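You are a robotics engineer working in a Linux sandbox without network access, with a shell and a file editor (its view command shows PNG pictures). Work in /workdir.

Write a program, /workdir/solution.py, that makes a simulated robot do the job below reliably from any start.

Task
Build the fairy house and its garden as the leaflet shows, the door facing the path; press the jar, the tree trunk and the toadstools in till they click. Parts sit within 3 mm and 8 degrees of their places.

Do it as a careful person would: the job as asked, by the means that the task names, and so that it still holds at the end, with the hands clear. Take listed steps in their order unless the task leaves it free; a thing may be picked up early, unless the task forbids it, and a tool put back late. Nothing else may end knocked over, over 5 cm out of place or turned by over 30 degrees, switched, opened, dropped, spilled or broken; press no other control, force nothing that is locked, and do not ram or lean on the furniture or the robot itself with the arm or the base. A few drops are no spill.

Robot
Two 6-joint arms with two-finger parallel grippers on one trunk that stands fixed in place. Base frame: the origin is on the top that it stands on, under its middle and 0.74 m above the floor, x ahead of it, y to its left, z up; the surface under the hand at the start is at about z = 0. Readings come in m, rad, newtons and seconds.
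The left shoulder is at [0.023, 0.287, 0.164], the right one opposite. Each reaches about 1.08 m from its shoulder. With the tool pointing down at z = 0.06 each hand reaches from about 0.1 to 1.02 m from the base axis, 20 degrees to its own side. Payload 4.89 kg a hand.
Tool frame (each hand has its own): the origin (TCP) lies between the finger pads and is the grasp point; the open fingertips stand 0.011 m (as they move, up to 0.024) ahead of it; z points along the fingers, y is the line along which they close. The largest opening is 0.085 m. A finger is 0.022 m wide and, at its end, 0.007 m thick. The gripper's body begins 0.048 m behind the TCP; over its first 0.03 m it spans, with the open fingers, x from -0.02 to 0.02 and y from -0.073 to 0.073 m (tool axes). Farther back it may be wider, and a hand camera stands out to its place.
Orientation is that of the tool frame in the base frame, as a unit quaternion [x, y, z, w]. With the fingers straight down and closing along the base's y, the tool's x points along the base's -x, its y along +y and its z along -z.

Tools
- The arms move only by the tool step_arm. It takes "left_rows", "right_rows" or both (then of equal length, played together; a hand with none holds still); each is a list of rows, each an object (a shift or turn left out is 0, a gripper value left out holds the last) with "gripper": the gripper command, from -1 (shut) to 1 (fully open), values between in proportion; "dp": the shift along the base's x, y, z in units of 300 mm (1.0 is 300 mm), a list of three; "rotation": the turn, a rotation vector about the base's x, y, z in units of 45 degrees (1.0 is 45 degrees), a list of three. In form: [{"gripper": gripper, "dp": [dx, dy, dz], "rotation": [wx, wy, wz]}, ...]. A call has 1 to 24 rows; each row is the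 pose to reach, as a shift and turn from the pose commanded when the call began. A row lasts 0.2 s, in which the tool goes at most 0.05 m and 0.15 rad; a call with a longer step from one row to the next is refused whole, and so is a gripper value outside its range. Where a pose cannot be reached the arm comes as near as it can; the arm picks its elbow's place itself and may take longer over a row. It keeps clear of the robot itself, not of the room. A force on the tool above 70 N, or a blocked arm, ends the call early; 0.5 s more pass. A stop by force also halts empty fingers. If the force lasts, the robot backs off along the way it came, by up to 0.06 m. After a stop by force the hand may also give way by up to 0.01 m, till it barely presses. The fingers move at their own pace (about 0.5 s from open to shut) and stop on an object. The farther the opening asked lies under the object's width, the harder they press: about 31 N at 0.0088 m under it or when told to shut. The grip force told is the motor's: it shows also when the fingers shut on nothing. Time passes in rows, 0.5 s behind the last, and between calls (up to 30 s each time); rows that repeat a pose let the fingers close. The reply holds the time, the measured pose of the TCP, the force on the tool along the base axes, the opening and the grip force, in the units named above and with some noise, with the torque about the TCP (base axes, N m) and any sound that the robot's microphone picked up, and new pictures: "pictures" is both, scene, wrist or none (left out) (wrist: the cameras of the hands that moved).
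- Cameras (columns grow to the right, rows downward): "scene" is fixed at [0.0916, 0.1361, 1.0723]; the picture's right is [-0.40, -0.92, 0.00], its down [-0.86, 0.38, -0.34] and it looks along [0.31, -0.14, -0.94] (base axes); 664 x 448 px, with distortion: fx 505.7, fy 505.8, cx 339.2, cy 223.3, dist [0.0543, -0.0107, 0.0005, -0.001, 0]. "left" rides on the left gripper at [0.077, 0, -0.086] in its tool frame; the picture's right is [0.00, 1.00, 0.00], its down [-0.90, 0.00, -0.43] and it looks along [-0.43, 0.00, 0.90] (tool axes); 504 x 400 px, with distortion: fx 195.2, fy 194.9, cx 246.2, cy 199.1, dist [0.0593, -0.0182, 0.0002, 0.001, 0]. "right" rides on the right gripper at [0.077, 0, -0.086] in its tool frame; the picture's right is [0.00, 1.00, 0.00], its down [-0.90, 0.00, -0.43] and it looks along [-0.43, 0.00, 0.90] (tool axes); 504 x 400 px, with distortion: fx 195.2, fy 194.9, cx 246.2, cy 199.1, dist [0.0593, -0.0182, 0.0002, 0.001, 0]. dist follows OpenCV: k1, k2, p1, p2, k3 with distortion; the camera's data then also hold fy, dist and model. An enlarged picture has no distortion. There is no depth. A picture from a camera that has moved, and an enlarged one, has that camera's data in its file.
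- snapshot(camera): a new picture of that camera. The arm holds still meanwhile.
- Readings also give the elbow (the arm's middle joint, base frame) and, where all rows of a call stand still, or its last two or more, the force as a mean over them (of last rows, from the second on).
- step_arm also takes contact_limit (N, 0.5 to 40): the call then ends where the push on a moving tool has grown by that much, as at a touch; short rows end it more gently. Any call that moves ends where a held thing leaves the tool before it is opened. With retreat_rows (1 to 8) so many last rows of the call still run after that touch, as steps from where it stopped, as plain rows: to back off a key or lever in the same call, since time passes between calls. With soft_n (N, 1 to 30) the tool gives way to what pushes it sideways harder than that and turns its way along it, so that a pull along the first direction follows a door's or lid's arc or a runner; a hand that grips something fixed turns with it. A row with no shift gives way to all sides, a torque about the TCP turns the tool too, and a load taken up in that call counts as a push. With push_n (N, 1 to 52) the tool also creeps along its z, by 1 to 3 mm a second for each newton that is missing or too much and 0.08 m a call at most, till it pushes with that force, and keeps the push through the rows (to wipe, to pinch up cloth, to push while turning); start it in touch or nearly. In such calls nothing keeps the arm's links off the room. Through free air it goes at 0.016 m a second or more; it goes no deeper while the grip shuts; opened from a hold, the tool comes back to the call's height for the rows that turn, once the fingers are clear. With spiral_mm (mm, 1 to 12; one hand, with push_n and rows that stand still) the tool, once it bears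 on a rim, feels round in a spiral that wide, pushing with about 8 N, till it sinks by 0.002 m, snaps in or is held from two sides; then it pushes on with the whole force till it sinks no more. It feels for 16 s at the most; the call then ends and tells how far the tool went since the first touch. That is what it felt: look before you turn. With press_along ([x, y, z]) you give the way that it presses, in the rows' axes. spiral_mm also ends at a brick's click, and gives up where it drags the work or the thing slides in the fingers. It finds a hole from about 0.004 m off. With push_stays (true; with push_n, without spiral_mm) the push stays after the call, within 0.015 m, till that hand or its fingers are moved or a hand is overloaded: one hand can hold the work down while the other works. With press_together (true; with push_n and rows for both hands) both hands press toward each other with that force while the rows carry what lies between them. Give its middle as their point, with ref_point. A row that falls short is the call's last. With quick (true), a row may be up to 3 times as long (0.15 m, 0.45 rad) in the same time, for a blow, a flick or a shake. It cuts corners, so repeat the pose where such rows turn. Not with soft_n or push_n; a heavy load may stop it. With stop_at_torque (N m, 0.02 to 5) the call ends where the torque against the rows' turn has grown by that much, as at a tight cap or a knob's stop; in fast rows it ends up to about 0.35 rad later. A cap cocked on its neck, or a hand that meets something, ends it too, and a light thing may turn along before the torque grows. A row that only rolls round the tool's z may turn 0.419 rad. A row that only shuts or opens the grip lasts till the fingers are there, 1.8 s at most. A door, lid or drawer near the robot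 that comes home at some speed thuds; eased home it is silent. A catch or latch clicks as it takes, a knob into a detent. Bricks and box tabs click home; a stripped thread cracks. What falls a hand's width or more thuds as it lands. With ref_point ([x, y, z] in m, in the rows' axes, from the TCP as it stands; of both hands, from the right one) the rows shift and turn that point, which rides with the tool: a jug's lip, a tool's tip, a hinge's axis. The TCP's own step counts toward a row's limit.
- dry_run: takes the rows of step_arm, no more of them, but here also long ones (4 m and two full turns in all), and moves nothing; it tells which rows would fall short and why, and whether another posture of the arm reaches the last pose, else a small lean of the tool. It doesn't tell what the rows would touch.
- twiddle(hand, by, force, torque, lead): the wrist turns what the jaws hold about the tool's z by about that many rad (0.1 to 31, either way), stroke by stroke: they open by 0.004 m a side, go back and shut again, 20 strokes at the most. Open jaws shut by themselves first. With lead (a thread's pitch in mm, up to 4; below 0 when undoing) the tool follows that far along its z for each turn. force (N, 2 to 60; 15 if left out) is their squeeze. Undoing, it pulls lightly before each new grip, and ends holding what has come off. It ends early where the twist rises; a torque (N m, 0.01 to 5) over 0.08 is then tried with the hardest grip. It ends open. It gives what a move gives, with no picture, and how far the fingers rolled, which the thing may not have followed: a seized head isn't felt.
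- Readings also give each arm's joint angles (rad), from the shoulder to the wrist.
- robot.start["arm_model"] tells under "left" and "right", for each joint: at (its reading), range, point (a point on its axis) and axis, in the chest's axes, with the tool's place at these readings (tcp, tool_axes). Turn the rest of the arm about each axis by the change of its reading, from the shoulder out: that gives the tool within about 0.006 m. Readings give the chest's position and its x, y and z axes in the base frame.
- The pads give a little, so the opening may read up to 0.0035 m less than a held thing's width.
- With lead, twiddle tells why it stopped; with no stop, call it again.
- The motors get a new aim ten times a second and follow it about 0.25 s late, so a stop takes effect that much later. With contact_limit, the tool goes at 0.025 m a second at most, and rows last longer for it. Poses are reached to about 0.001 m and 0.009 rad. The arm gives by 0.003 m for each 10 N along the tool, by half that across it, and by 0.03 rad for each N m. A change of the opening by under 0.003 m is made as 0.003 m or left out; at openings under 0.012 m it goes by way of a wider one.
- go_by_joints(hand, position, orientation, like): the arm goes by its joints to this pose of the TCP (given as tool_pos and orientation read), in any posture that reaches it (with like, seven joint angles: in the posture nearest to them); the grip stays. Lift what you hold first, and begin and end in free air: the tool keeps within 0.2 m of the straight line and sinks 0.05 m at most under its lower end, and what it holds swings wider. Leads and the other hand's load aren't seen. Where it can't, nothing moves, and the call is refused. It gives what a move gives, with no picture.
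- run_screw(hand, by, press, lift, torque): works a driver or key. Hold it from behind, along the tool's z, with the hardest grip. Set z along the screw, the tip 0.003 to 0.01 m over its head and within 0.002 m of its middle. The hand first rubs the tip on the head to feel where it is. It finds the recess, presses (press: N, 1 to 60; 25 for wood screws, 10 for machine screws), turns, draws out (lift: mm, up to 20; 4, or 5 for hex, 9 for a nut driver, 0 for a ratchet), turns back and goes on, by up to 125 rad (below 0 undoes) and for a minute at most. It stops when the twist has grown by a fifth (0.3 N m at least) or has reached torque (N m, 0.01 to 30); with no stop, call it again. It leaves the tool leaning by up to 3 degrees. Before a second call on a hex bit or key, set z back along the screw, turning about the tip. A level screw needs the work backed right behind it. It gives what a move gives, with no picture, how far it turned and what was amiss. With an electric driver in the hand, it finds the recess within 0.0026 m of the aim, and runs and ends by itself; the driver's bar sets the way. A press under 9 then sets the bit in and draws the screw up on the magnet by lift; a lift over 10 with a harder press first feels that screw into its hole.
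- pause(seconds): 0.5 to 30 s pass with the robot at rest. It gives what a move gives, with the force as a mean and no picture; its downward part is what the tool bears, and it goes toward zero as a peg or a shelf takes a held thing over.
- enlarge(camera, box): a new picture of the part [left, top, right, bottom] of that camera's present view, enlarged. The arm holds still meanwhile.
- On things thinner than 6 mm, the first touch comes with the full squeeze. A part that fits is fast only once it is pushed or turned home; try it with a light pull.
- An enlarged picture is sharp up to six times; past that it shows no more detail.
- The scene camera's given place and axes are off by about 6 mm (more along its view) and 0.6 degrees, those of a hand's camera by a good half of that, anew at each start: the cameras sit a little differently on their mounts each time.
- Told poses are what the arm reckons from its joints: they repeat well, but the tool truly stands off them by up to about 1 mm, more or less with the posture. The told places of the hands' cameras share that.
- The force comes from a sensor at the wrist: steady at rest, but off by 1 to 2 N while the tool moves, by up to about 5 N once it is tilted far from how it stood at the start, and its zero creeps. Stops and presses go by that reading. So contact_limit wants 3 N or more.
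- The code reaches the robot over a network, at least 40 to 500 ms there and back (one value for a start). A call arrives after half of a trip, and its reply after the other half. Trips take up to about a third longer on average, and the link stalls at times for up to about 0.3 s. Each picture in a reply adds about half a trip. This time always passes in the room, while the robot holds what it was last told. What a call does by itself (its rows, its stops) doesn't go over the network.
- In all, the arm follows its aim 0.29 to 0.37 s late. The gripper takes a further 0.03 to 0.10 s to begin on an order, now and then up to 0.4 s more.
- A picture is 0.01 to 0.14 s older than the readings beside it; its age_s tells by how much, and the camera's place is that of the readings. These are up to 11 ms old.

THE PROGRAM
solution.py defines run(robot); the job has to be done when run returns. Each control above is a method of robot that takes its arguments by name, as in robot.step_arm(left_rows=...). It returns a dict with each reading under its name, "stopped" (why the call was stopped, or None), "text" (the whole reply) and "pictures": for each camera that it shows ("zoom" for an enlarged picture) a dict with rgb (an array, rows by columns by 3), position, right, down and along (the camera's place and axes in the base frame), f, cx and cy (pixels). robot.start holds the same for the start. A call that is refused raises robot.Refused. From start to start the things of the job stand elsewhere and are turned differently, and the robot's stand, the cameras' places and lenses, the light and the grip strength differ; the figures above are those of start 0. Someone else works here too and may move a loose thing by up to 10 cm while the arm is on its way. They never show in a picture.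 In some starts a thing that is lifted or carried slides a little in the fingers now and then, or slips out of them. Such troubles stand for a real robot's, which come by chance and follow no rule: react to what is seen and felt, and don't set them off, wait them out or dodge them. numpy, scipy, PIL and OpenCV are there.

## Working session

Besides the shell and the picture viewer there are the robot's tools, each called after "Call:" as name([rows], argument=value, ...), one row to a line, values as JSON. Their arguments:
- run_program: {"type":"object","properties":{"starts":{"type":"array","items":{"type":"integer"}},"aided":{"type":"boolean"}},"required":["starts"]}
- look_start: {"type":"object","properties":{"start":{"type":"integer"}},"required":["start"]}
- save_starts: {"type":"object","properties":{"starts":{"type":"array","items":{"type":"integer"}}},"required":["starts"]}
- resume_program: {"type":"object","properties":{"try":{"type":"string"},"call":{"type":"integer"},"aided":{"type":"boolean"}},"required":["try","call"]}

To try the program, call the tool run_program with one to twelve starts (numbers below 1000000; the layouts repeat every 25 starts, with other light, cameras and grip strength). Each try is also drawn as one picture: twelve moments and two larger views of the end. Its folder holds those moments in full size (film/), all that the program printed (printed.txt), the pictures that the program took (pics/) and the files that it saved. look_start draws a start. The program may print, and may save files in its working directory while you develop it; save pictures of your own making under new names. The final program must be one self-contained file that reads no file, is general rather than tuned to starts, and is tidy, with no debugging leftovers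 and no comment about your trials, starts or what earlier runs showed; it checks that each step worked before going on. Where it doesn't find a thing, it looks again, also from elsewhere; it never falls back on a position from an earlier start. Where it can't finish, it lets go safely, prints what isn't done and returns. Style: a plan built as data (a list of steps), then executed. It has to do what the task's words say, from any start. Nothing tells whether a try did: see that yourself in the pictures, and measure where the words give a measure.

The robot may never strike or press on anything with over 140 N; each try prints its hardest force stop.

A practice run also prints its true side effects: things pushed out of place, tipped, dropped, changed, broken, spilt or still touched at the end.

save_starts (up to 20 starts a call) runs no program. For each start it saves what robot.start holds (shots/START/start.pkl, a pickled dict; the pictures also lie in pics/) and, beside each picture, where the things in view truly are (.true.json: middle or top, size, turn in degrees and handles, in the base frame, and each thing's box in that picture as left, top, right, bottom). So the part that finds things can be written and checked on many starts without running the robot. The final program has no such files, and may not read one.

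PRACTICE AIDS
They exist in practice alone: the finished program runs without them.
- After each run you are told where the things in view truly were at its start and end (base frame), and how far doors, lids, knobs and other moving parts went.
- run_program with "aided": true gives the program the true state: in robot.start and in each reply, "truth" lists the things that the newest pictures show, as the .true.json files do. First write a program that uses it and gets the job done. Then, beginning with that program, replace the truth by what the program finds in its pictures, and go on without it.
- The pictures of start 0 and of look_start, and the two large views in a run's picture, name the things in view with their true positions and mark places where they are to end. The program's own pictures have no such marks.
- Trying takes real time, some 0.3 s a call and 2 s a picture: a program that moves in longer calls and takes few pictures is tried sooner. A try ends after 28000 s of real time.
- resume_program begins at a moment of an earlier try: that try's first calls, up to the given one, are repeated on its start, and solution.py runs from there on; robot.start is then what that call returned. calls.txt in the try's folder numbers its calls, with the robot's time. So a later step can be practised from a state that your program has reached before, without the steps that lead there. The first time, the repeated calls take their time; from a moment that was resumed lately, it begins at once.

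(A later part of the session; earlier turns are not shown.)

```bash
cd /workdir && ls && wc -l src/* && cat dev/drill.py dev/cfg.py && grep -v hunch dev/fk/0/log.txt | cut -c1-200 | tail -40
```

```text
__pycache__
build.sh
dev
pics
runs
shots
solution.py
src
start0
    81 src/00_head.py
   161 src/10_shapes.py
   114 src/20_arm.py
   172 src/30_room.py
   169 src/40_motion.py
    32 src/45_colour.py
   115 src/50_view.py
   123 src/55_fit.py
   190 src/60_search.py
    61 src/65_label.py
   197 src/70_find.py
   205 src/75_grasp.py
   162 src/80_handle.py
   137 src/90_plan.py
  1919 total

# ---- dev only: drills
def lay_down(b,name,rng):
    th=b.room.things[name]; b.finder.locate(th); th.built=False
    tilts=(30,40) if th.kind=='bird' else (25,)
    rolls=[float(rng.choice([0,180,0,180,20,160,200,340]))] if th.kind=='bird' else [0.,180.]
    att=[turn('x',t)@turn('z',r) for t in tilts for r in rolls]
    ends=b.planner.rests(th,att,[float(y) for y in rng.choice(np.arange(0,360,15),5)])
    ends=[shift(z=float(rng.uniform(0,.012)))@e for e in ends]
    m=b.planner.best_move(th,th.pose,ends,list(grasps(th,th.pose)))
    log('=== LAY DOWN',name,m is not None)
    if m: b.hands.transfer(th,m)
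def _run(robot):
    b=Builder(robot); b.prepare(); S={s.name:s for s in PLAN}; rng=np.random.default_rng(int(abs(robot.start['right_tool_pos'][0])*1e5)+DRILL_SEED)
    bird=b.room.things['bird']; lying=bird.pose[2,2]<.5
    def attempt(name):
        try: b.build(S[name]); return True
        except Setback as e: log('=== FAILED',name,e); return False
    if lying or rng.random()<DRILL_BIRDS:
        attempt('tree trunk'); attempt('tree crown'); names=['bird']*6
    else:
        attempt('yellow toadstool'); names=['left side fence','arch','right front fence','left front fence']
    for i,name in enumerate(names):
        if b.arms.reading['t']>DRILL_TIME: break
        try:
            if i or not lying: lay_down(b,name,rng)
        except Setback as e: log('=== lay down failed',e); b.recover(S[name])
        if not attempt(name) and name=='bird': break
DRILL_SEED,DRILL_BIRDS,DRILL_TIME=0,0.0,1100
 207.2   holding 42.3
 211.7 in_hand arch pic 42 sup 0.99 foot moved [0.1, -0.0, -0.1] rot 0 belief | err [-0.0, 0.1, -0.1]  seen | err [0.1, 0.0, -0.2] true tilt 0 yaw 89
 212.2 track slab pic 43 sup 0.98 moved [0.0, 0.0, 0.0] | err [0.0, -0.0, 0.0] true tilt 0 yaw -91
 216.4   lower short 0.0
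 224.9 examine arch pic 45 0.74 [361.2, 14.2, 44.3] tilt 0 dir -165 yaw 89 True | err [0.1, 0.0, -0.1] true tilt 0 yaw 89
 224.9 BUILT arch [0.1, -0.1, -1.0] 0.1 cpu 93
 231.3 examine right front fence pic 47 0.95 [260.8, -315.3, 28.4] tilt 0 dir 134 yaw 88 True | err [-0.0, -0.1, -0.0] true tilt 0 yaw 88
 231.3 === LAY DOWN right front fence True
 231.3 PLAN right front fence #151 right cost 1.3 w 58 open 72/72 lean 15/10 to [435.0, -316.9, 39.1] tilt 25 dir 165 yaw 75 
 239.3 track right front fence pic 48 sup 1.00 moved [-0.1, 0.1, 0.0] | err [-0.1, 0.0, -0.0] true tilt 0 yaw 88
 243.9   lower short 0.0
 244.8   holding 57.6
 254.4   lower short 0.0
 262.7 examine right front fence pic 50 0.87 [435.1, -316.9, 38.1] tilt 25 dir 164 yaw 75 True | err [0.0, -0.0, -0.0] true tilt 25 yaw 75
 262.7 PLAN right front fence #171 right cost 3.2 w 58 open 72/66 lean 13/37 to [360.0, -57.8, 33.0] tilt 0 dir 174 yaw 89 SEAT
 266.4 track right front fence pic 51 sup 0.98 moved [-0.0, 0.0, 0.0] | err [-0.0, 0.0, -0.0] true tilt 25 yaw 75
 270.8   lower short -0.0
 271.7   holding 57.6
 275.8 in_hand right front fence pic 52 sup 1.00 foot moved [0.0, -0.0, 0.1] rot 0 belief | err [-0.0, 0.0, -0.0]  seen | err [-0.1, 0.0, 0.0] true tilt 0 yaw 89
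 276.3 track slab pic 53 sup 1.00 moved [0.0, 0.0, 0.0] | err [0.0, -0.0, 0.0] true tilt 0 yaw -91
 281.7   lower short 0.0
 290.2 examine right front fence pic 55 0.74 [360.1, -57.8, 32.0] tilt 0 dir 173 yaw 89 True | err [0.0, 0.0, -0.0] true tilt 0 yaw 89
 290.2 BUILT right front fence [0.1, -0.0, -1.0] 0.0 cpu 103
 296.2 examine left front fence pic 57 0.92 [315.4, -315.6, 29.3] tilt 0 dir 3 yaw 88 True | err [0.1, -0.1, -0.1] true tilt 0 yaw 88
 296.2 === LAY DOWN left front fence True
 296.2 PLAN left front fence #194 right cost 1.3 w 58 open 72/72 lean 15/10 to [420.0, -301.9, 50.5] tilt 25 dir -165 yaw 105 
 301.7 track left front fence pic 58 sup 1.00 moved [-0.1, 0.1, 0.0] | err [-0.0, 0.0, -0.1] true tilt 0 yaw 88
 306.3   lower short 0.0
 307.2   holding 57.6
 314.2   lower short 0.0
 322.7 examine left front fence pic 60 0.87 [420.0, -301.9, 49.5] tilt 25 dir -165 yaw 105 True | err [0.1, 0.0, -0.1] true tilt 25 yaw 105
 322.7 PLAN left front fence #211 right cost 3.5 w 58 open 72/66 lean 13/37 to [362.3, 86.2, 33.0] tilt 0 dir 174 yaw 89 SEAT
 326.4 track left front fence pic 61 sup 0.99 moved [-0.1, 0.0, 0.0] | err [-0.1, 0.0, -0.1] true tilt 25 yaw 105
 330.8   lower short 0.0
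 331.7   holding 57.6
 338.8 in_hand left front fence pic 62 sup 1.00 foot moved [0.0, -0.0, 0.3] rot 0 belief | err [-0.1, 0.0, -0.1]  seen | err [-0.1, 0.0, 0.2] true tilt 0 yaw 89
 339.3 track slab pic 63 sup 1.00 moved [0.0, 0.0, 0.0] | err [0.0, -0.0, 0.0] true tilt 0 yaw -91
 344.7   lower short 0.0
 353.2 examine left front fence pic 65 0.74 [362.4, 86.2, 32.0] tilt 0 dir 138 yaw 89 True | err [0.0, 0.0, -0.0] true tilt 0 yaw 89
 353.2 BUILT left front fence [0.1, 0.0, -1.0] 0.0 cpu 116
```

```bash
cd /workdir && grep -v hunch dev/fk/2/log.txt | cut -c1-200 | tail -50; cat build.sh
```

```text
 303.5 === LAY DOWN bird True
 303.5 PLAN bird #203 left cost 1.1 w 16 open 30/30 lean 7/23 to [405.0, -89.8, 49.0] tilt 30 dir 135 yaw -135 
 307.4 track bird pic 62 sup 1.00 moved [-0.0, -0.1, 0.0] | err [0.1, -0.1, -0.2] true tilt 0 yaw -90
 312.0   lower short 0.0
 312.9   holding 15.6
 321.8   lower short 0.0
 330.3 examine bird pic 64 0.95 [404.8, -89.8, 48.1] tilt 30 dir 135 yaw -135 True | err [0.0, -0.1, -0.1] true tilt 30 yaw -135
 330.3 PLAN bird #221 left cost 0.7 w 16 open 30/30 lean 30/0 to [400.3, 86.2, 106.0] tilt 0 dir 177 yaw -90 SEAT
 334.8 track bird pic 65 sup 1.00 moved [0.0, -0.1, 0.0] | err [0.1, -0.1, -0.1] true tilt 30 yaw -135
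 339.4   lower short 0.0
 340.3   holding 15.3
 345.7 in_hand bird pic 66 sup 1.00 foot moved [-0.3, -0.1, 0.2] rot 0 belief | err [0.1, -0.0, -0.1]  seen | err [-0.1, -0.1, 0.1] true tilt 0 yaw -90
 346.2 track tree crown pic 67 sup 0.94 moved [-0.0, -0.0, 0.0] | err [0.1, -0.1, -0.2] true tilt 2 yaw -45
 350.6   lower short 0.0
 359.5 examine bird pic 69 0.88 [400.5, 86.4, 105.1] tilt 0 dir 46 yaw -90 True | err [0.1, 0.0, -0.1] true tilt 0 yaw -90
 359.5 BUILT bird [0.2, 0.2, -1.0] 0.1 cpu 111
 362.4 examine bird pic 71 0.88 [400.5, 86.5, 104.9] tilt 0 dir 59 yaw -90 True | err [0.1, 0.1, -0.2] true tilt 0 yaw -90
 362.4 === LAY DOWN bird True
 362.4 PLAN bird #244 left cost 1.1 w 16 open 30/30 lean 8/23 to [285.0, 75.2, 41.4] tilt 30 dir -150 yaw -77 
 365.9 track bird pic 72 sup 1.00 moved [0.0, -0.1, 0.0] | err [0.1, -0.0, -0.2] true tilt 0 yaw -90
 370.5   lower short 0.0
 371.4   holding 15.6
 379.9   lower short 0.0
 388.2 examine bird pic 74 0.94 [285.0, 75.1, 40.5] tilt 30 dir -150 yaw -78 True | err [0.2, 0.0, -0.1] true tilt 30 yaw -77
 388.2 PLAN bird #262 left cost 1.0 w 16 open 30/30 lean 23/7 to [400.3, 86.2, 106.0] tilt 0 dir 177 yaw -90 SEAT
 393.2 track bird pic 75 sup 0.99 moved [0.0, -0.0, 0.0] | err [0.2, 0.0, -0.1] true tilt 30 yaw -77
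 397.8   lower short 0.0
 398.7   holding 15.3
 403.7 in_hand bird pic 76 sup 1.00 foot moved [-0.3, -0.1, 0.2] rot 0 belief | err [0.1, -0.0, -0.2]  seen | err [-0.0, -0.1, 0.0] true tilt 0 yaw -90
 404.2 track tree crown pic 77 sup 0.92 moved [-0.0, 0.0, 0.0] | err [0.1, -0.0, -0.2] true tilt 2 yaw -45
 408.6   lower short 0.0
 417.9 examine bird pic 79 0.89 [400.5, 86.4, 105.1] tilt 0 dir 13 yaw -90 True | err [0.1, 0.0, -0.1] true tilt 0 yaw -90
 417.9 BUILT bird [0.2, 0.2, -0.9] 0.1 cpu 125
 420.8 examine bird pic 81 0.89 [400.5, 86.5, 104.9] tilt 0 dir 20 yaw -90 True | err [0.1, 0.1, -0.2] true tilt 0 yaw -90
 420.8 === LAY DOWN bird True
 420.8 PLAN bird #286 left cost 1.2 w 16 open 30/30 lean 8/23 to [285.0, -74.8, 48.3] tilt 30 dir 75 yaw -178 
 425.3 track bird pic 82 sup 1.00 moved [0.0, -0.2, 0.0] | err [0.1, -0.1, -0.2] true tilt 0 yaw -90
 429.9   lower short 0.0
 430.8   holding 15.6
 440.7   lower short 0.0
 448.6 examine bird pic 84 0.91 [284.9, -74.7, 47.3] tilt 30 dir 75 yaw -178 True | err [-0.0, -0.1, -0.1] true tilt 30 yaw -178
 448.6 PLAN bird #304 left cost 0.8 w 16 open 30/30 lean 30/0 to [400.3, 86.2, 106.0] tilt 0 dir 177 yaw -90 SEAT
 452.1 track bird pic 85 sup 1.00 moved [-0.1, -0.1, 0.0] | err [-0.1, -0.2, -0.1] true tilt 30 yaw -178
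 456.7   lower short 0.0
 457.6   holding 15.3
 464.0 in_hand bird pic 86 sup 0.99 foot moved [-0.3, 0.1, 0.2] rot 0 belief | err [0.1, -0.1, -0.2]  seen | err [-0.1, -0.0, 0.0] true tilt 0 yaw -90
 464.5 track tree crown pic 87 sup 0.93 moved [-0.0, -0.0, 0.0] | err [0.0, -0.1, -0.2] true tilt 2 yaw -45
 468.9   lower short 0.0
 476.8 examine bird pic 89 0.89 [400.5, 86.4, 105.1] tilt 0 dir 40 yaw -90 True | err [0.1, -0.1, -0.1] true tilt 0 yaw -90
 476.8 BUILT bird [0.2, 0.1, -0.9] 0.1 cpu 138
#!/bin/bash
# build.sh [extra files...] : concatenates the modules
cd /workdir; cat src/*.py "$@" > solution.py; python3 -m py_compile solution.py && wc -l solution.py
```

Call:
run_program(starts=[2,13,21,18,1,22], aided=true)

```text
start 2: the program ran to its end; ended at 946 s after 333 calls; force stops 0; side effects: none; picture: runs/022_start2/film.png
truly, at the start (base frame, m): garden slab middle [0.345, 0.0, 0.016], turned -90.0 degrees; small electric candle middle [0.266, 0.201, 0.037], turned 90.0 degrees; spotted roof middle [0.377, 0.312, 0.043], turned 90.0 degrees; chimney pot middle [0.22, 0.26, 0.022], turned 90.0 degrees; tree crown middle [0.265, 0.323, 0.037], turned 90.0 degrees; little bird middle [0.184, 0.451, 0.008], turned -130.0 degrees; picket fence middle [0.225, -0.218, 0.029], turned -90.0 degrees; picket fence middle [0.225, -0.312, 0.029], turned -90.0 degrees; picket fence middle [0.28, -0.218, 0.029], turned -90.0 degrees; picket fence middle [0.28, -0.312, 0.029], turned -90.0 degrees; garden arch middle [0.4, -0.265, 0.042], turned -90.0 degrees; cottage jar middle [0.458, 0.117, 0.039], turned -76.0 degrees; tree trunk middle [0.33, 0.195, 0.043], turned 90.0 degrees; toadstool middle [0.34, -0.203, 0.028], turned 90.0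 degrees; toadstool middle [0.4, -0.144, 0.01], turned 132.0 degrees; toadstool middle [0.323, -0.405, 0.01], turned -144.0 degrees
truly, at the end (base frame, m): garden slab middle [0.345, 0.0, 0.016], turned -90.0 degrees; spotted roof middle [0.377, 0.312, 0.043], turned 90.0 degrees; chimney pot middle [0.22, 0.26, 0.022], turned 90.0 degrees; tree crown middle [0.399, 0.087, 0.081], turned 92.0 degrees; little bird middle [0.157, 0.413, 0.009], turned 98.0 degrees; picket fence middle [0.225, -0.218, 0.029], turned -90.0 degrees; picket fence middle [0.225, -0.312, 0.029], turned -90.0 degrees; picket fence middle [0.28, -0.218, 0.029], turned -90.0 degrees; picket fence middle [0.28, -0.312, 0.029], turned -90.0 degrees; garden arch middle [0.4, -0.265, 0.042], turned -90.0 degrees; cottage jar middle [0.458, 0.117, 0.039], turned -76.0 degrees; tree trunk middle [0.399, 0.086, 0.047], turned 77.0 degrees; toadstool middle [0.34, -0.203, 0.028], turned 90.0 degrees; toadstool middle [0.4, -0.144, 0.01], turned 132.0 degrees; toadstool middle [0.323, -0.405, 0.01], turned -144.0 degrees; house board middle [0.315, 0.265, 0.009], turned -90.0 degrees
bird: stopped in row 3 (left hand): the held thing left the tool; the commanded pose is now the measured one; trying again
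bird: the fingers closed to 0 mm on the bird, which is not as planned; trying again
bird: the fingers cannot get at the bird; trying again
bird: the fingers cannot get at the bird; trying again
bird: the fingers cannot get at the bird; trying again
bird: the fingers cannot get at the bird; trying again
bird: the fingers cannot get at the bird; trying again
bird: the fingers cannot get at the bird; trying again
bird: the fingers cannot get at the bird; trying again
bird: the fingers cannot get at the bird; trying again
bird: the fingers cannot get at the bird; trying again
125 pictures, t 945.6 cpu 525

start 13: the program ran to its end; ended at 1157 s after 577 calls; force stops 0; side effects: none; picture: runs/022_start13/film.png
truly, at the start (base frame, m): garden slab middle [0.448, 0.099, 0.016], turned 89.0 degrees; small electric candle middle [0.237, 0.274, 0.037], turned 94.0 degrees; spotted roof middle [0.384, 0.414, 0.043], turned 91.0 degrees; chimney pot middle [0.329, 0.252, 0.015], turned -14.0 degrees; tree crown middle [0.272, 0.424, 0.037], turned 91.0 degrees; little bird middle [0.286, 0.485, 0.008], turned -146.0 degrees; picket fence middle [0.275, -0.118, 0.029], turned -90.0 degrees; picket fence middle [0.275, -0.212, 0.029], turned -90.0 degrees; picket fence middle [0.33, -0.118, 0.029], turned -90.0 degrees; picket fence middle [0.33, -0.212, 0.029], turned -90.0 degrees; garden arch middle [0.45, -0.165, 0.042], turned -90.0 degrees; cottage jar middle [0.434, 0.317, 0.047], turned 0.0 degrees; tree trunk middle [0.338, 0.296, 0.043], turned 91.0 degrees; toadstool middle [0.437, -0.052, 0.01], turned 12.0 degrees; toadstool middle [0.364, -0.326, 0.01], turned -38.0 degrees; toadstool middle [0.39, -0.227, 0.028], turned 90.0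 degrees
truly, at the end (base frame, m): garden slab middle [0.448, 0.099, 0.016], turned 89.0 degrees; small electric candle middle [0.238, 0.272, 0.037], turned 94.0 degrees; spotted roof middle [0.383, 0.412, 0.043], turned 91.0 degrees; chimney pot middle [0.329, 0.252, 0.015], turned -14.0 degrees; tree crown middle [0.393, 0.015, 0.081], turned 54.0 degrees; little bird middle [0.391, 0.015, 0.106], turned 89.0 degrees; picket fence middle [0.275, -0.118, 0.029], turned -90.0 degrees; picket fence middle [0.275, -0.212, 0.029], turned -90.0 degrees; picket fence middle [0.33, -0.118, 0.029], turned -90.0 degrees; picket fence middle [0.33, -0.212, 0.029], turned -90.0 degrees; garden arch middle [0.45, -0.165, 0.042], turned -90.0 degrees; cottage jar middle [0.435, 0.311, 0.047], turned -85.0 degrees; tree trunk middle [0.392, 0.014, 0.047], turned 56.0 degrees; toadstool middle [0.437, -0.052, 0.01], turned 12.0 degrees; toadstool middle [0.364, -0.326, 0.01], turned -38.0 degrees; toadstool middle [0.39, -0.227, 0.028], turned 90.0 degrees
bird: the fingers closed to 10 mm on the bird, which is not as planned; trying again
bird: the fingers closed to 16 mm on the bird, which is not as planned; trying again
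151 pictures, t 1157.1 cpu 304

start 21: the program ran to its end; ended at 1151 s after 509 calls; force stops 0; side effects: none; picture: runs/022_start21/film.png
truly, at the start (base frame, m): garden slab middle [0.4, 0.058, 0.016], turned -88.0 degrees; small electric candle middle [0.276, 0.216, 0.037], turned -89.0 degrees; spotted roof middle [0.426, 0.357, 0.043], turned 91.0 degrees; chimney pot middle [0.27, 0.302, 0.022], turned 91.0 degrees; tree crown middle [0.314, 0.366, 0.037], turned 91.0 degrees; little bird middle [0.366, 0.43, 0.009], turned -156.0 degrees; picket fence middle [0.263, -0.174, 0.029], turned -90.0 degrees; picket fence middle [0.318, -0.174, 0.029], turned -90.0 degrees; picket fence middle [0.318, -0.268, 0.029], turned -90.0 degrees; garden arch middle [0.438, -0.22, 0.042], turned -90.0 degrees; cottage jar middle [0.441, 0.266, 0.057], turned -54.0 degrees; tree trunk middle [0.382, 0.239, 0.043], turned 91.0 degrees; toadstool middle [0.317, -0.103, 0.01], turned -94.0 degrees; toadstool middle [0.464, -0.108, 0.01], turned -118.0 degrees; toadstool middle [0.461, -0.335, 0.01], turned -131.0 degrees; fairy house leaflet middle [0.608, 0.017, 0.133], turned -89.0 degrees
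truly, at the end (base frame, m): garden slab middle [0.4, 0.058, 0.016], turned -88.0 degrees; small electric candle middle [0.276, 0.216, 0.037], turned -89.0 degrees; spotted roof middle [0.426, 0.357, 0.043], turned 91.0 degrees; chimney pot middle [0.27, 0.302, 0.022], turned 91.0 degrees; tree crown middle [0.451, 0.146, 0.081], turned 70.0 degrees; little bird middle [0.452, 0.146, 0.106], turned -88.0 degrees; picket fence middle [0.263, -0.174, 0.029], turned -90.0 degrees; picket fence middle [0.263, -0.268, 0.029], turned -90.0 degrees; picket fence middle [0.318, -0.174, 0.029], turned -90.0 degrees; picket fence middle [0.318, -0.268, 0.029], turned -90.0 degrees; garden arch middle [0.438, -0.22, 0.042], turned -90.0 degrees; cottage jar middle [0.441, 0.266, 0.057], turned -54.0 degrees; tree trunk middle [0.451, 0.146, 0.047], turned 85.0 degrees; toadstool middle [0.317, -0.103, 0.01], turned -94.0 degrees; toadstool middle [0.464, -0.108, 0.01], turned -118.0 degrees; toadstool middle [0.461, -0.335, 0.01], turned -131.0 degrees
bird: the bird has slid in the fingers; trying again
bird: the fingers closed to 18 mm on the bird, which is not as planned; trying again
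140 pictures, t 1150.6 cpu 293

start 18: the program ran to its end; ended at 896 s after 426 calls; force stops 0; side effects: none; picture: runs/022_start18/film.png
truly, at the start (base frame, m): garden slab middle [0.328, -0.046, 0.016], turned -89.0 degrees; small electric candle middle [0.237, 0.152, 0.037], turned 91.0 degrees; spotted roof middle [0.373, 0.261, 0.043], turned 91.0 degrees; chimney pot middle [0.227, 0.339, 0.008], turned 167.0 degrees; tree crown middle [0.261, 0.27, 0.037], turned 91.0 degrees; little bird middle [0.292, 0.218, 0.024], turned -89.0 degrees; picket fence middle [0.225, -0.268, 0.029], turned -90.0 degrees; picket fence middle [0.225, -0.362, 0.029], turned -90.0 degrees; picket fence middle [0.28, -0.268, 0.029], turned -90.0 degrees; picket fence middle [0.28, -0.362, 0.029], turned -90.0 degrees; garden arch middle [0.4, -0.315, 0.042], turned -90.0 degrees; cottage jar middle [0.421, 0.163, 0.047], turned 154.0 degrees; tree trunk middle [0.327, 0.143, 0.043], turned 91.0 degrees; toadstool middle [0.349, -0.201, 0.01], turned -138.0 degrees; toadstool middle [0.34, -0.315, 0.028], turned 90.0 degrees; toadstool middle [0.295, -0.425, 0.01], turned 149.0 degrees
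truly, at the end (base frame, m): garden slab middle [0.328, -0.046, 0.016], turned -89.0 degrees; small electric candle middle [0.237, 0.152, 0.037], turned 91.0 degrees; spotted roof middle [0.373, 0.261, 0.043], turned 91.0 degrees; chimney pot middle [0.227, 0.339, 0.008], turned 167.0 degrees; tree crown middle [0.261, 0.27, 0.037], turned 91.0 degrees; little bird middle [0.292, 0.218, 0.024], turned -89.0 degrees; picket fence middle [0.312, 0.061, 0.033], turned -179.0 degrees; picket fence middle [0.259, 0.024, 0.033], turned -89.0 degrees; picket fence middle [0.262, -0.119, 0.033], turned -89.0 degrees; garden arch middle [0.261, -0.047, 0.046], turned -89.0 degrees; cottage jar middle [0.421, 0.163, 0.047], turned 154.0 degrees; tree trunk middle [0.327, 0.143, 0.043], turned 91.0 degrees; toadstool middle [0.349, -0.2, 0.01], turned -138.0 degrees; toadstool middle [0.34, -0.314, 0.028], turned 90.0 degrees; toadstool middle [0.305, 0.011, 0.032], turned 140.0 degrees; house board middle [0.311, 0.213, 0.009], turned -89.0 degrees
yellow toadstool: the fingers closed to 0 mm on the yellow toadstool, which is not as planned; trying again
105 pictures, t 895.5 cpu 256

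start 1: the program ran to its end; ended at 641 s after 315 calls; force stops 0; side effects: none; picture: runs/022_start1/film.png
truly, at the start (base frame, m): garden slab middle [0.297, 0.136, 0.016], turned -5.0 degrees; small electric candle middle [0.193, 0.345, 0.037], turned 86.0 degrees; spotted roof middle [0.338, 0.441, 0.043], turned 86.0 degrees; chimney pot middle [0.177, 0.401, 0.022], turned 86.0 degrees; tree crown middle [0.227, 0.461, 0.037], turned 86.0 degrees; little bird middle [0.254, 0.405, 0.024], turned -94.0 degrees; picket fence middle [0.175, -0.068, 0.029], turned -90.0 degrees; picket fence middle [0.175, -0.162, 0.029], turned -90.0 degrees; picket fence middle [0.23, -0.068, 0.029], turned -90.0 degrees; picket fence middle [0.23, -0.162, 0.029], turned -90.0 degrees; garden arch middle [0.35, -0.115, 0.042], turned -90.0 degrees; cottage jar middle [0.344, 0.348, 0.057], turned -59.0 degrees; tree trunk middle [0.282, 0.328, 0.043], turned 86.0 degrees; toadstool middle [0.459, -0.111, 0.01], turned 15.0 degrees; toadstool middle [0.29, -0.115, 0.028], turned 90.0 degrees; toadstool middle [0.267, -0.281, 0.01], turned -44.0 degrees
truly, at the end (base frame, m): garden slab middle [0.296, 0.135, 0.016], turned -5.0 degrees; small electric candle middle [0.193, 0.345, 0.037], turned 86.0 degrees; spotted roof middle [0.338, 0.441, 0.043], turned 86.0 degrees; chimney pot middle [0.177, 0.401, 0.022], turned 86.0 degrees; little bird middle [0.254, 0.405, 0.024], turned -94.0 degrees; picket fence middle [0.363, 0.062, 0.033], turned -4.0 degrees; picket fence middle [0.219, 0.073, 0.033], turned -5.0 degrees; picket fence middle [0.23, -0.069, 0.029], turned -90.0 degrees; picket fence middle [0.189, 0.13, 0.033], turned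 85.0 degrees; garden arch middle [0.291, 0.068, 0.046], turned 175.0 degrees; cottage jar middle [0.344, 0.348, 0.057], turned -59.0 degrees; tree trunk middle [0.282, 0.328, 0.043], turned 86.0 degrees; toadstool middle [0.237, 0.118, 0.033], turned -55.0 degrees; fairy house leaflet middle [0.556, 0.166, 0.133], turned -92.0 degrees; house board middle [0.273, 0.399, 0.009], turned -94.0 degrees; yellow t-shirt middle [0.483, 0.719, 0.032], its own corners (two of the hem, then the upper outer ends) [[0.404, 0.715, 0.001], [0.476, 0.723, 0.001], [0.532, 0.621, 0.001], [0.428, 0.796, 0.001]], the middle of its top edge [0.567, 0.696, 0.005], 21% lying open
71 pictures, t 640.2 cpu 151

start 22: the program ran to its end; ended at 1154 s after 544 calls; force stops 0; side effects: none; picture: runs/022_start22/film.png
truly, at the start (base frame, m): garden slab middle [0.446, 0.105, 0.016], turned -89.0 degrees; small electric candle middle [0.261, 0.308, 0.037], turned 163.0 degrees; spotted roof middle [0.386, 0.438, 0.043], turned 95.0 degrees; chimney pot middle [0.364, 0.256, 0.015], turned -145.0 degrees; tree crown middle [0.274, 0.439, 0.037], turned 95.0 degrees; little bird middle [0.31, 0.389, 0.024], turned -85.0 degrees; picket fence middle [0.275, -0.118, 0.029], turned -90.0 degrees; picket fence middle [0.275, -0.212, 0.029], turned -90.0 degrees; picket fence middle [0.33, -0.118, 0.029], turned -90.0 degrees; picket fence middle [0.33, -0.212, 0.029], turned -90.0 degrees; garden arch middle [0.45, -0.165, 0.042], turned -90.0 degrees; cottage jar middle [0.448, 0.332, 0.047], turned -119.0 degrees; tree trunk middle [0.35, 0.318, 0.043], turned 95.0 degrees; toadstool middle [0.299, -0.04, 0.01], turned -175.0 degrees; toadstool middle [0.272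, -0.276, 0.01], turned -21.0 degrees; toadstool middle [0.39, -0.227, 0.028], turned 90.0 degrees
truly, at the end (base frame, m): garden slab middle [0.446, 0.105, 0.016], turned -89.0 degrees; small electric candle middle [0.261, 0.308, 0.037], turned 163.0 degrees; spotted roof middle [0.386, 0.438, 0.043], turned 95.0 degrees; chimney pot middle [0.364, 0.256, 0.015], turned -145.0 degrees; tree crown middle [0.274, 0.439, 0.037], turned 95.0 degrees; little bird middle [0.31, 0.389, 0.024], turned -85.0 degrees; picket fence middle [0.275, -0.118, 0.029], turned -90.0 degrees; picket fence middle [0.379, 0.032, 0.033], turned -89.0 degrees; picket fence middle [0.377, 0.176, 0.033], turned 91.0 degrees; picket fence middle [0.431, 0.212, 0.033], turned -180.0 degrees; garden arch middle [0.435, -0.056, 0.014], turned 122.0 degrees; cottage jar middle [0.448, 0.332, 0.047], turned -119.0 degrees; toadstool middle [0.299, -0.04, 0.01], turned -175.0 degrees; toadstool middle [0.272, -0.276, 0.01], turned -21.0 degrees; toadstool middle [0.423, 0.163, 0.032], turned 122.0 degrees; garden board middle [0.365, -0.165, 0.009], turned -90.0 degrees
arch: the slab is not where it was; trying again
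arch: the slab is not where it was; trying again
arch: stopped in row 4 (left hand): the held thing left the tool; the commanded pose is now the measured one; trying again
arch: the fingers cannot get at the arch; trying again
arch: the fingers cannot get at the arch; trying again
arch: the fingers cannot get at the arch; trying again
arch: the fingers cannot get at the arch; trying again
arch: the fingers cannot get at the arch; trying again
arch: the fingers cannot get at the arch; trying again
arch: the fingers cannot get at the arch; trying again
arch: the fingers cannot get at the arch; trying again
arch: the fingers cannot get at the arch; trying again
166 pictures, t 1153.8 cpu 274
```

```bash
cd /workdir && grep -v hunch runs/022_start2/log.txt | grep -n "" | sed -n '/bird #/,$p' | cut -c1-190 | head -70
```

```text
47: 206.2 PLAN bird #103 left cost 15.6 w 26 open 40/40 lean 51/31 to [225.0, 345.0, 29.2] tilt 88 dir -0 yaw 81 
48: 225.6 track bird pic 35 sup 0.98 moved [0.6, 0.8, -0.0] | err [2.2, 0.5, 0.5] true tilt 107 yaw -130.0
49: 230.2   lower short 0.7
50: 231.4   holding 25.2
51: 240.4   lower short -0.4
52: 249.4 examine bird pic 37 0.78 [225.6, 345.5, 26.8] tilt 103 dir 2 yaw 129 True | err [0.6, 0.5, -0.2] true tilt 103 yaw 140.0
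53: 249.4 PLAN bird #121 left cost 4.7 w 34 open 48/48 lean 34/66 to [285.0, 90.0, 33.5] tilt 102 dir 30 yaw 130 
54: 268.6 track bird pic 38 sup 0.94 moved [0.1, -1.3, -0.0] | err [0.7, -0.8, -0.2] true tilt 103 yaw 140.0
55: 273.2   lower short 0.5
56: 275.1   holding 33.1
57: 276.3    #128 {} [225.3, 335.3, 62.3] [1.8, 0.0, -1.8] 0.0  in row 3 (left hand): the held thing left the tool; the commanded pose is now the measured o []
58: 276.3   ! transfer stopped in row 3 (left hand): the held thing left the tool; the commanded pose is now the measured one
59: 292.6 check_slab sup 0.89 [345.4, 0.0, 16.0] tilt 0 dir -59 yaw -90 | err [0.4, 0.0, -0.0] true tilt 0 yaw -90.0
60: 312.3 examine bird pic 46 0.83 [174.9, 393.4, 8.7] tilt 110 dir 10 yaw -34 True | err [0.9, 1.4, 0.7] true tilt 110 yaw -34.0
61: 312.3 PLAN bird #147 left cost 24.2 w 20 open 30/34 lean 51/16 to [285.0, 90.0, 30.2] tilt 88 dir -0 yaw 99 
62: 335.8 track bird pic 47 sup 0.97 moved [0.7, -0.9, -0.0] | err [1.6, 0.5, 0.7] true tilt 110 yaw -34.0
63: 340.4   lower short 1.1
64: 342.7   ! pick_up the fingers closed to 0 mm on the bird, which is not as planned
65: 342.7   ! transfer the fingers closed to 0 mm on the bird, which is not as planned
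66: 358.4 check_slab sup 0.87 [345.4, 0.5, 16.0] tilt 0 dir -66 yaw -90 | err [0.4, 0.5, -0.0] true tilt 0 yaw -90.0
67: 377.9 examine bird pic 55 0.91 [158.1, 413.8, 8.6] tilt 88 dir 6 yaw 98 True | err [1.1, 0.8, -0.4] true tilt 88 yaw 98.0
68: 421.6 check_slab sup 0.90 [345.3, -0.0, 16.0] tilt 0 dir -94 yaw -90 | err [0.3, -0.0, -0.0] true tilt 0 yaw -90.0
69: 437.4 examine bird pic 63 0.91 [158.1, 413.8, 8.7] tilt 88 dir 6 yaw 98 True | err [1.1, 0.8, -0.3] true tilt 88 yaw 98.0
70: 482.1 check_slab sup 0.85 [345.6, 0.5, 16.0] tilt 0 dir -110 yaw -90 | err [0.6, 0.5, -0.0] true tilt 0 yaw -90.0
71: 499.9 examine bird pic 71 0.91 [158.0, 413.4, 9.3] tilt 88 dir 6 yaw 98 True | err [1.0, 0.4, 0.3] true tilt 88 yaw 98.0
72: 549.5 check_slab sup 0.88 [345.4, 0.3, 16.0] tilt 0 dir -121 yaw -90 | err [0.4, 0.3, -0.0] true tilt 0 yaw -90.0
73: 567.9 examine bird pic 79 0.90 [158.0, 413.3, 8.5] tilt 88 dir 6 yaw 98 True | err [1.0, 0.3, -0.5] true tilt 88 yaw 98.0
74: 613.0 check_slab sup 0.88 [345.4, 0.0, 16.0] tilt 0 dir -132 yaw -90 | err [0.4, 0.0, -0.0] true tilt 0 yaw -90.0
75: 630.5 examine bird pic 87 0.89 [158.1, 413.7, 9.0] tilt 88 dir 6 yaw 98 True | err [1.1, 0.7, 0.0] true tilt 88 yaw 98.0
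76: 677.2 check_slab sup 0.92 [345.5, 0.2, 16.0] tilt 0 dir -132 yaw -90 | err [0.5, 0.2, -0.0] true tilt 0 yaw -90.0
77: 697.6 examine bird pic 95 0.85 [157.7, 413.5, 8.9] tilt 88 dir 6 yaw 98 True | err [0.7, 0.5, -0.1] true tilt 88 yaw 98.0
78: 742.4 check_slab sup 0.89 [345.6, 0.5, 16.0] tilt 0 dir -132 yaw -90 | err [0.6, 0.5, -0.0] true tilt 0 yaw -90.0
79: 761.5 examine bird pic 103 0.92 [157.8, 413.6, 8.9] tilt 88 dir 6 yaw 98 True | err [0.8, 0.6, -0.1] true tilt 88 yaw 98.0
80: 805.3 check_slab sup 0.91 [345.2, -0.0, 16.0] tilt 0 dir -138 yaw -90 | err [0.2, -0.0, -0.0] true tilt 0 yaw -90.0
81: 822.5 examine bird pic 111 0.92 [158.0, 413.6, 9.0] tilt 88 dir 6 yaw 98 True | err [1.0, 0.6, -0.0] true tilt 88 yaw 98.0
82: 865.6 check_slab sup 0.93 [345.8, -0.1, 16.0] tilt 0 dir -153 yaw -90 | err [0.8, -0.1, -0.0] true tilt 0 yaw -90.0
83: 882.7 examine bird pic 119 0.93 [158.2, 413.7, 9.4] tilt 88 dir 6 yaw 98 True | err [1.2, 0.7, 0.4] true tilt 88 yaw 98.0
84: 927.2 check_slab sup 0.84 [345.6, 0.1, 16.0] tilt 0 dir -158 yaw -90 | err [0.6, 0.1, -0.0] true tilt 0 yaw -90.0
85: 945.6   ! build the bird could not be put in its place
86: 945.6 === FAILED bird the bird could not be put in its place
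```

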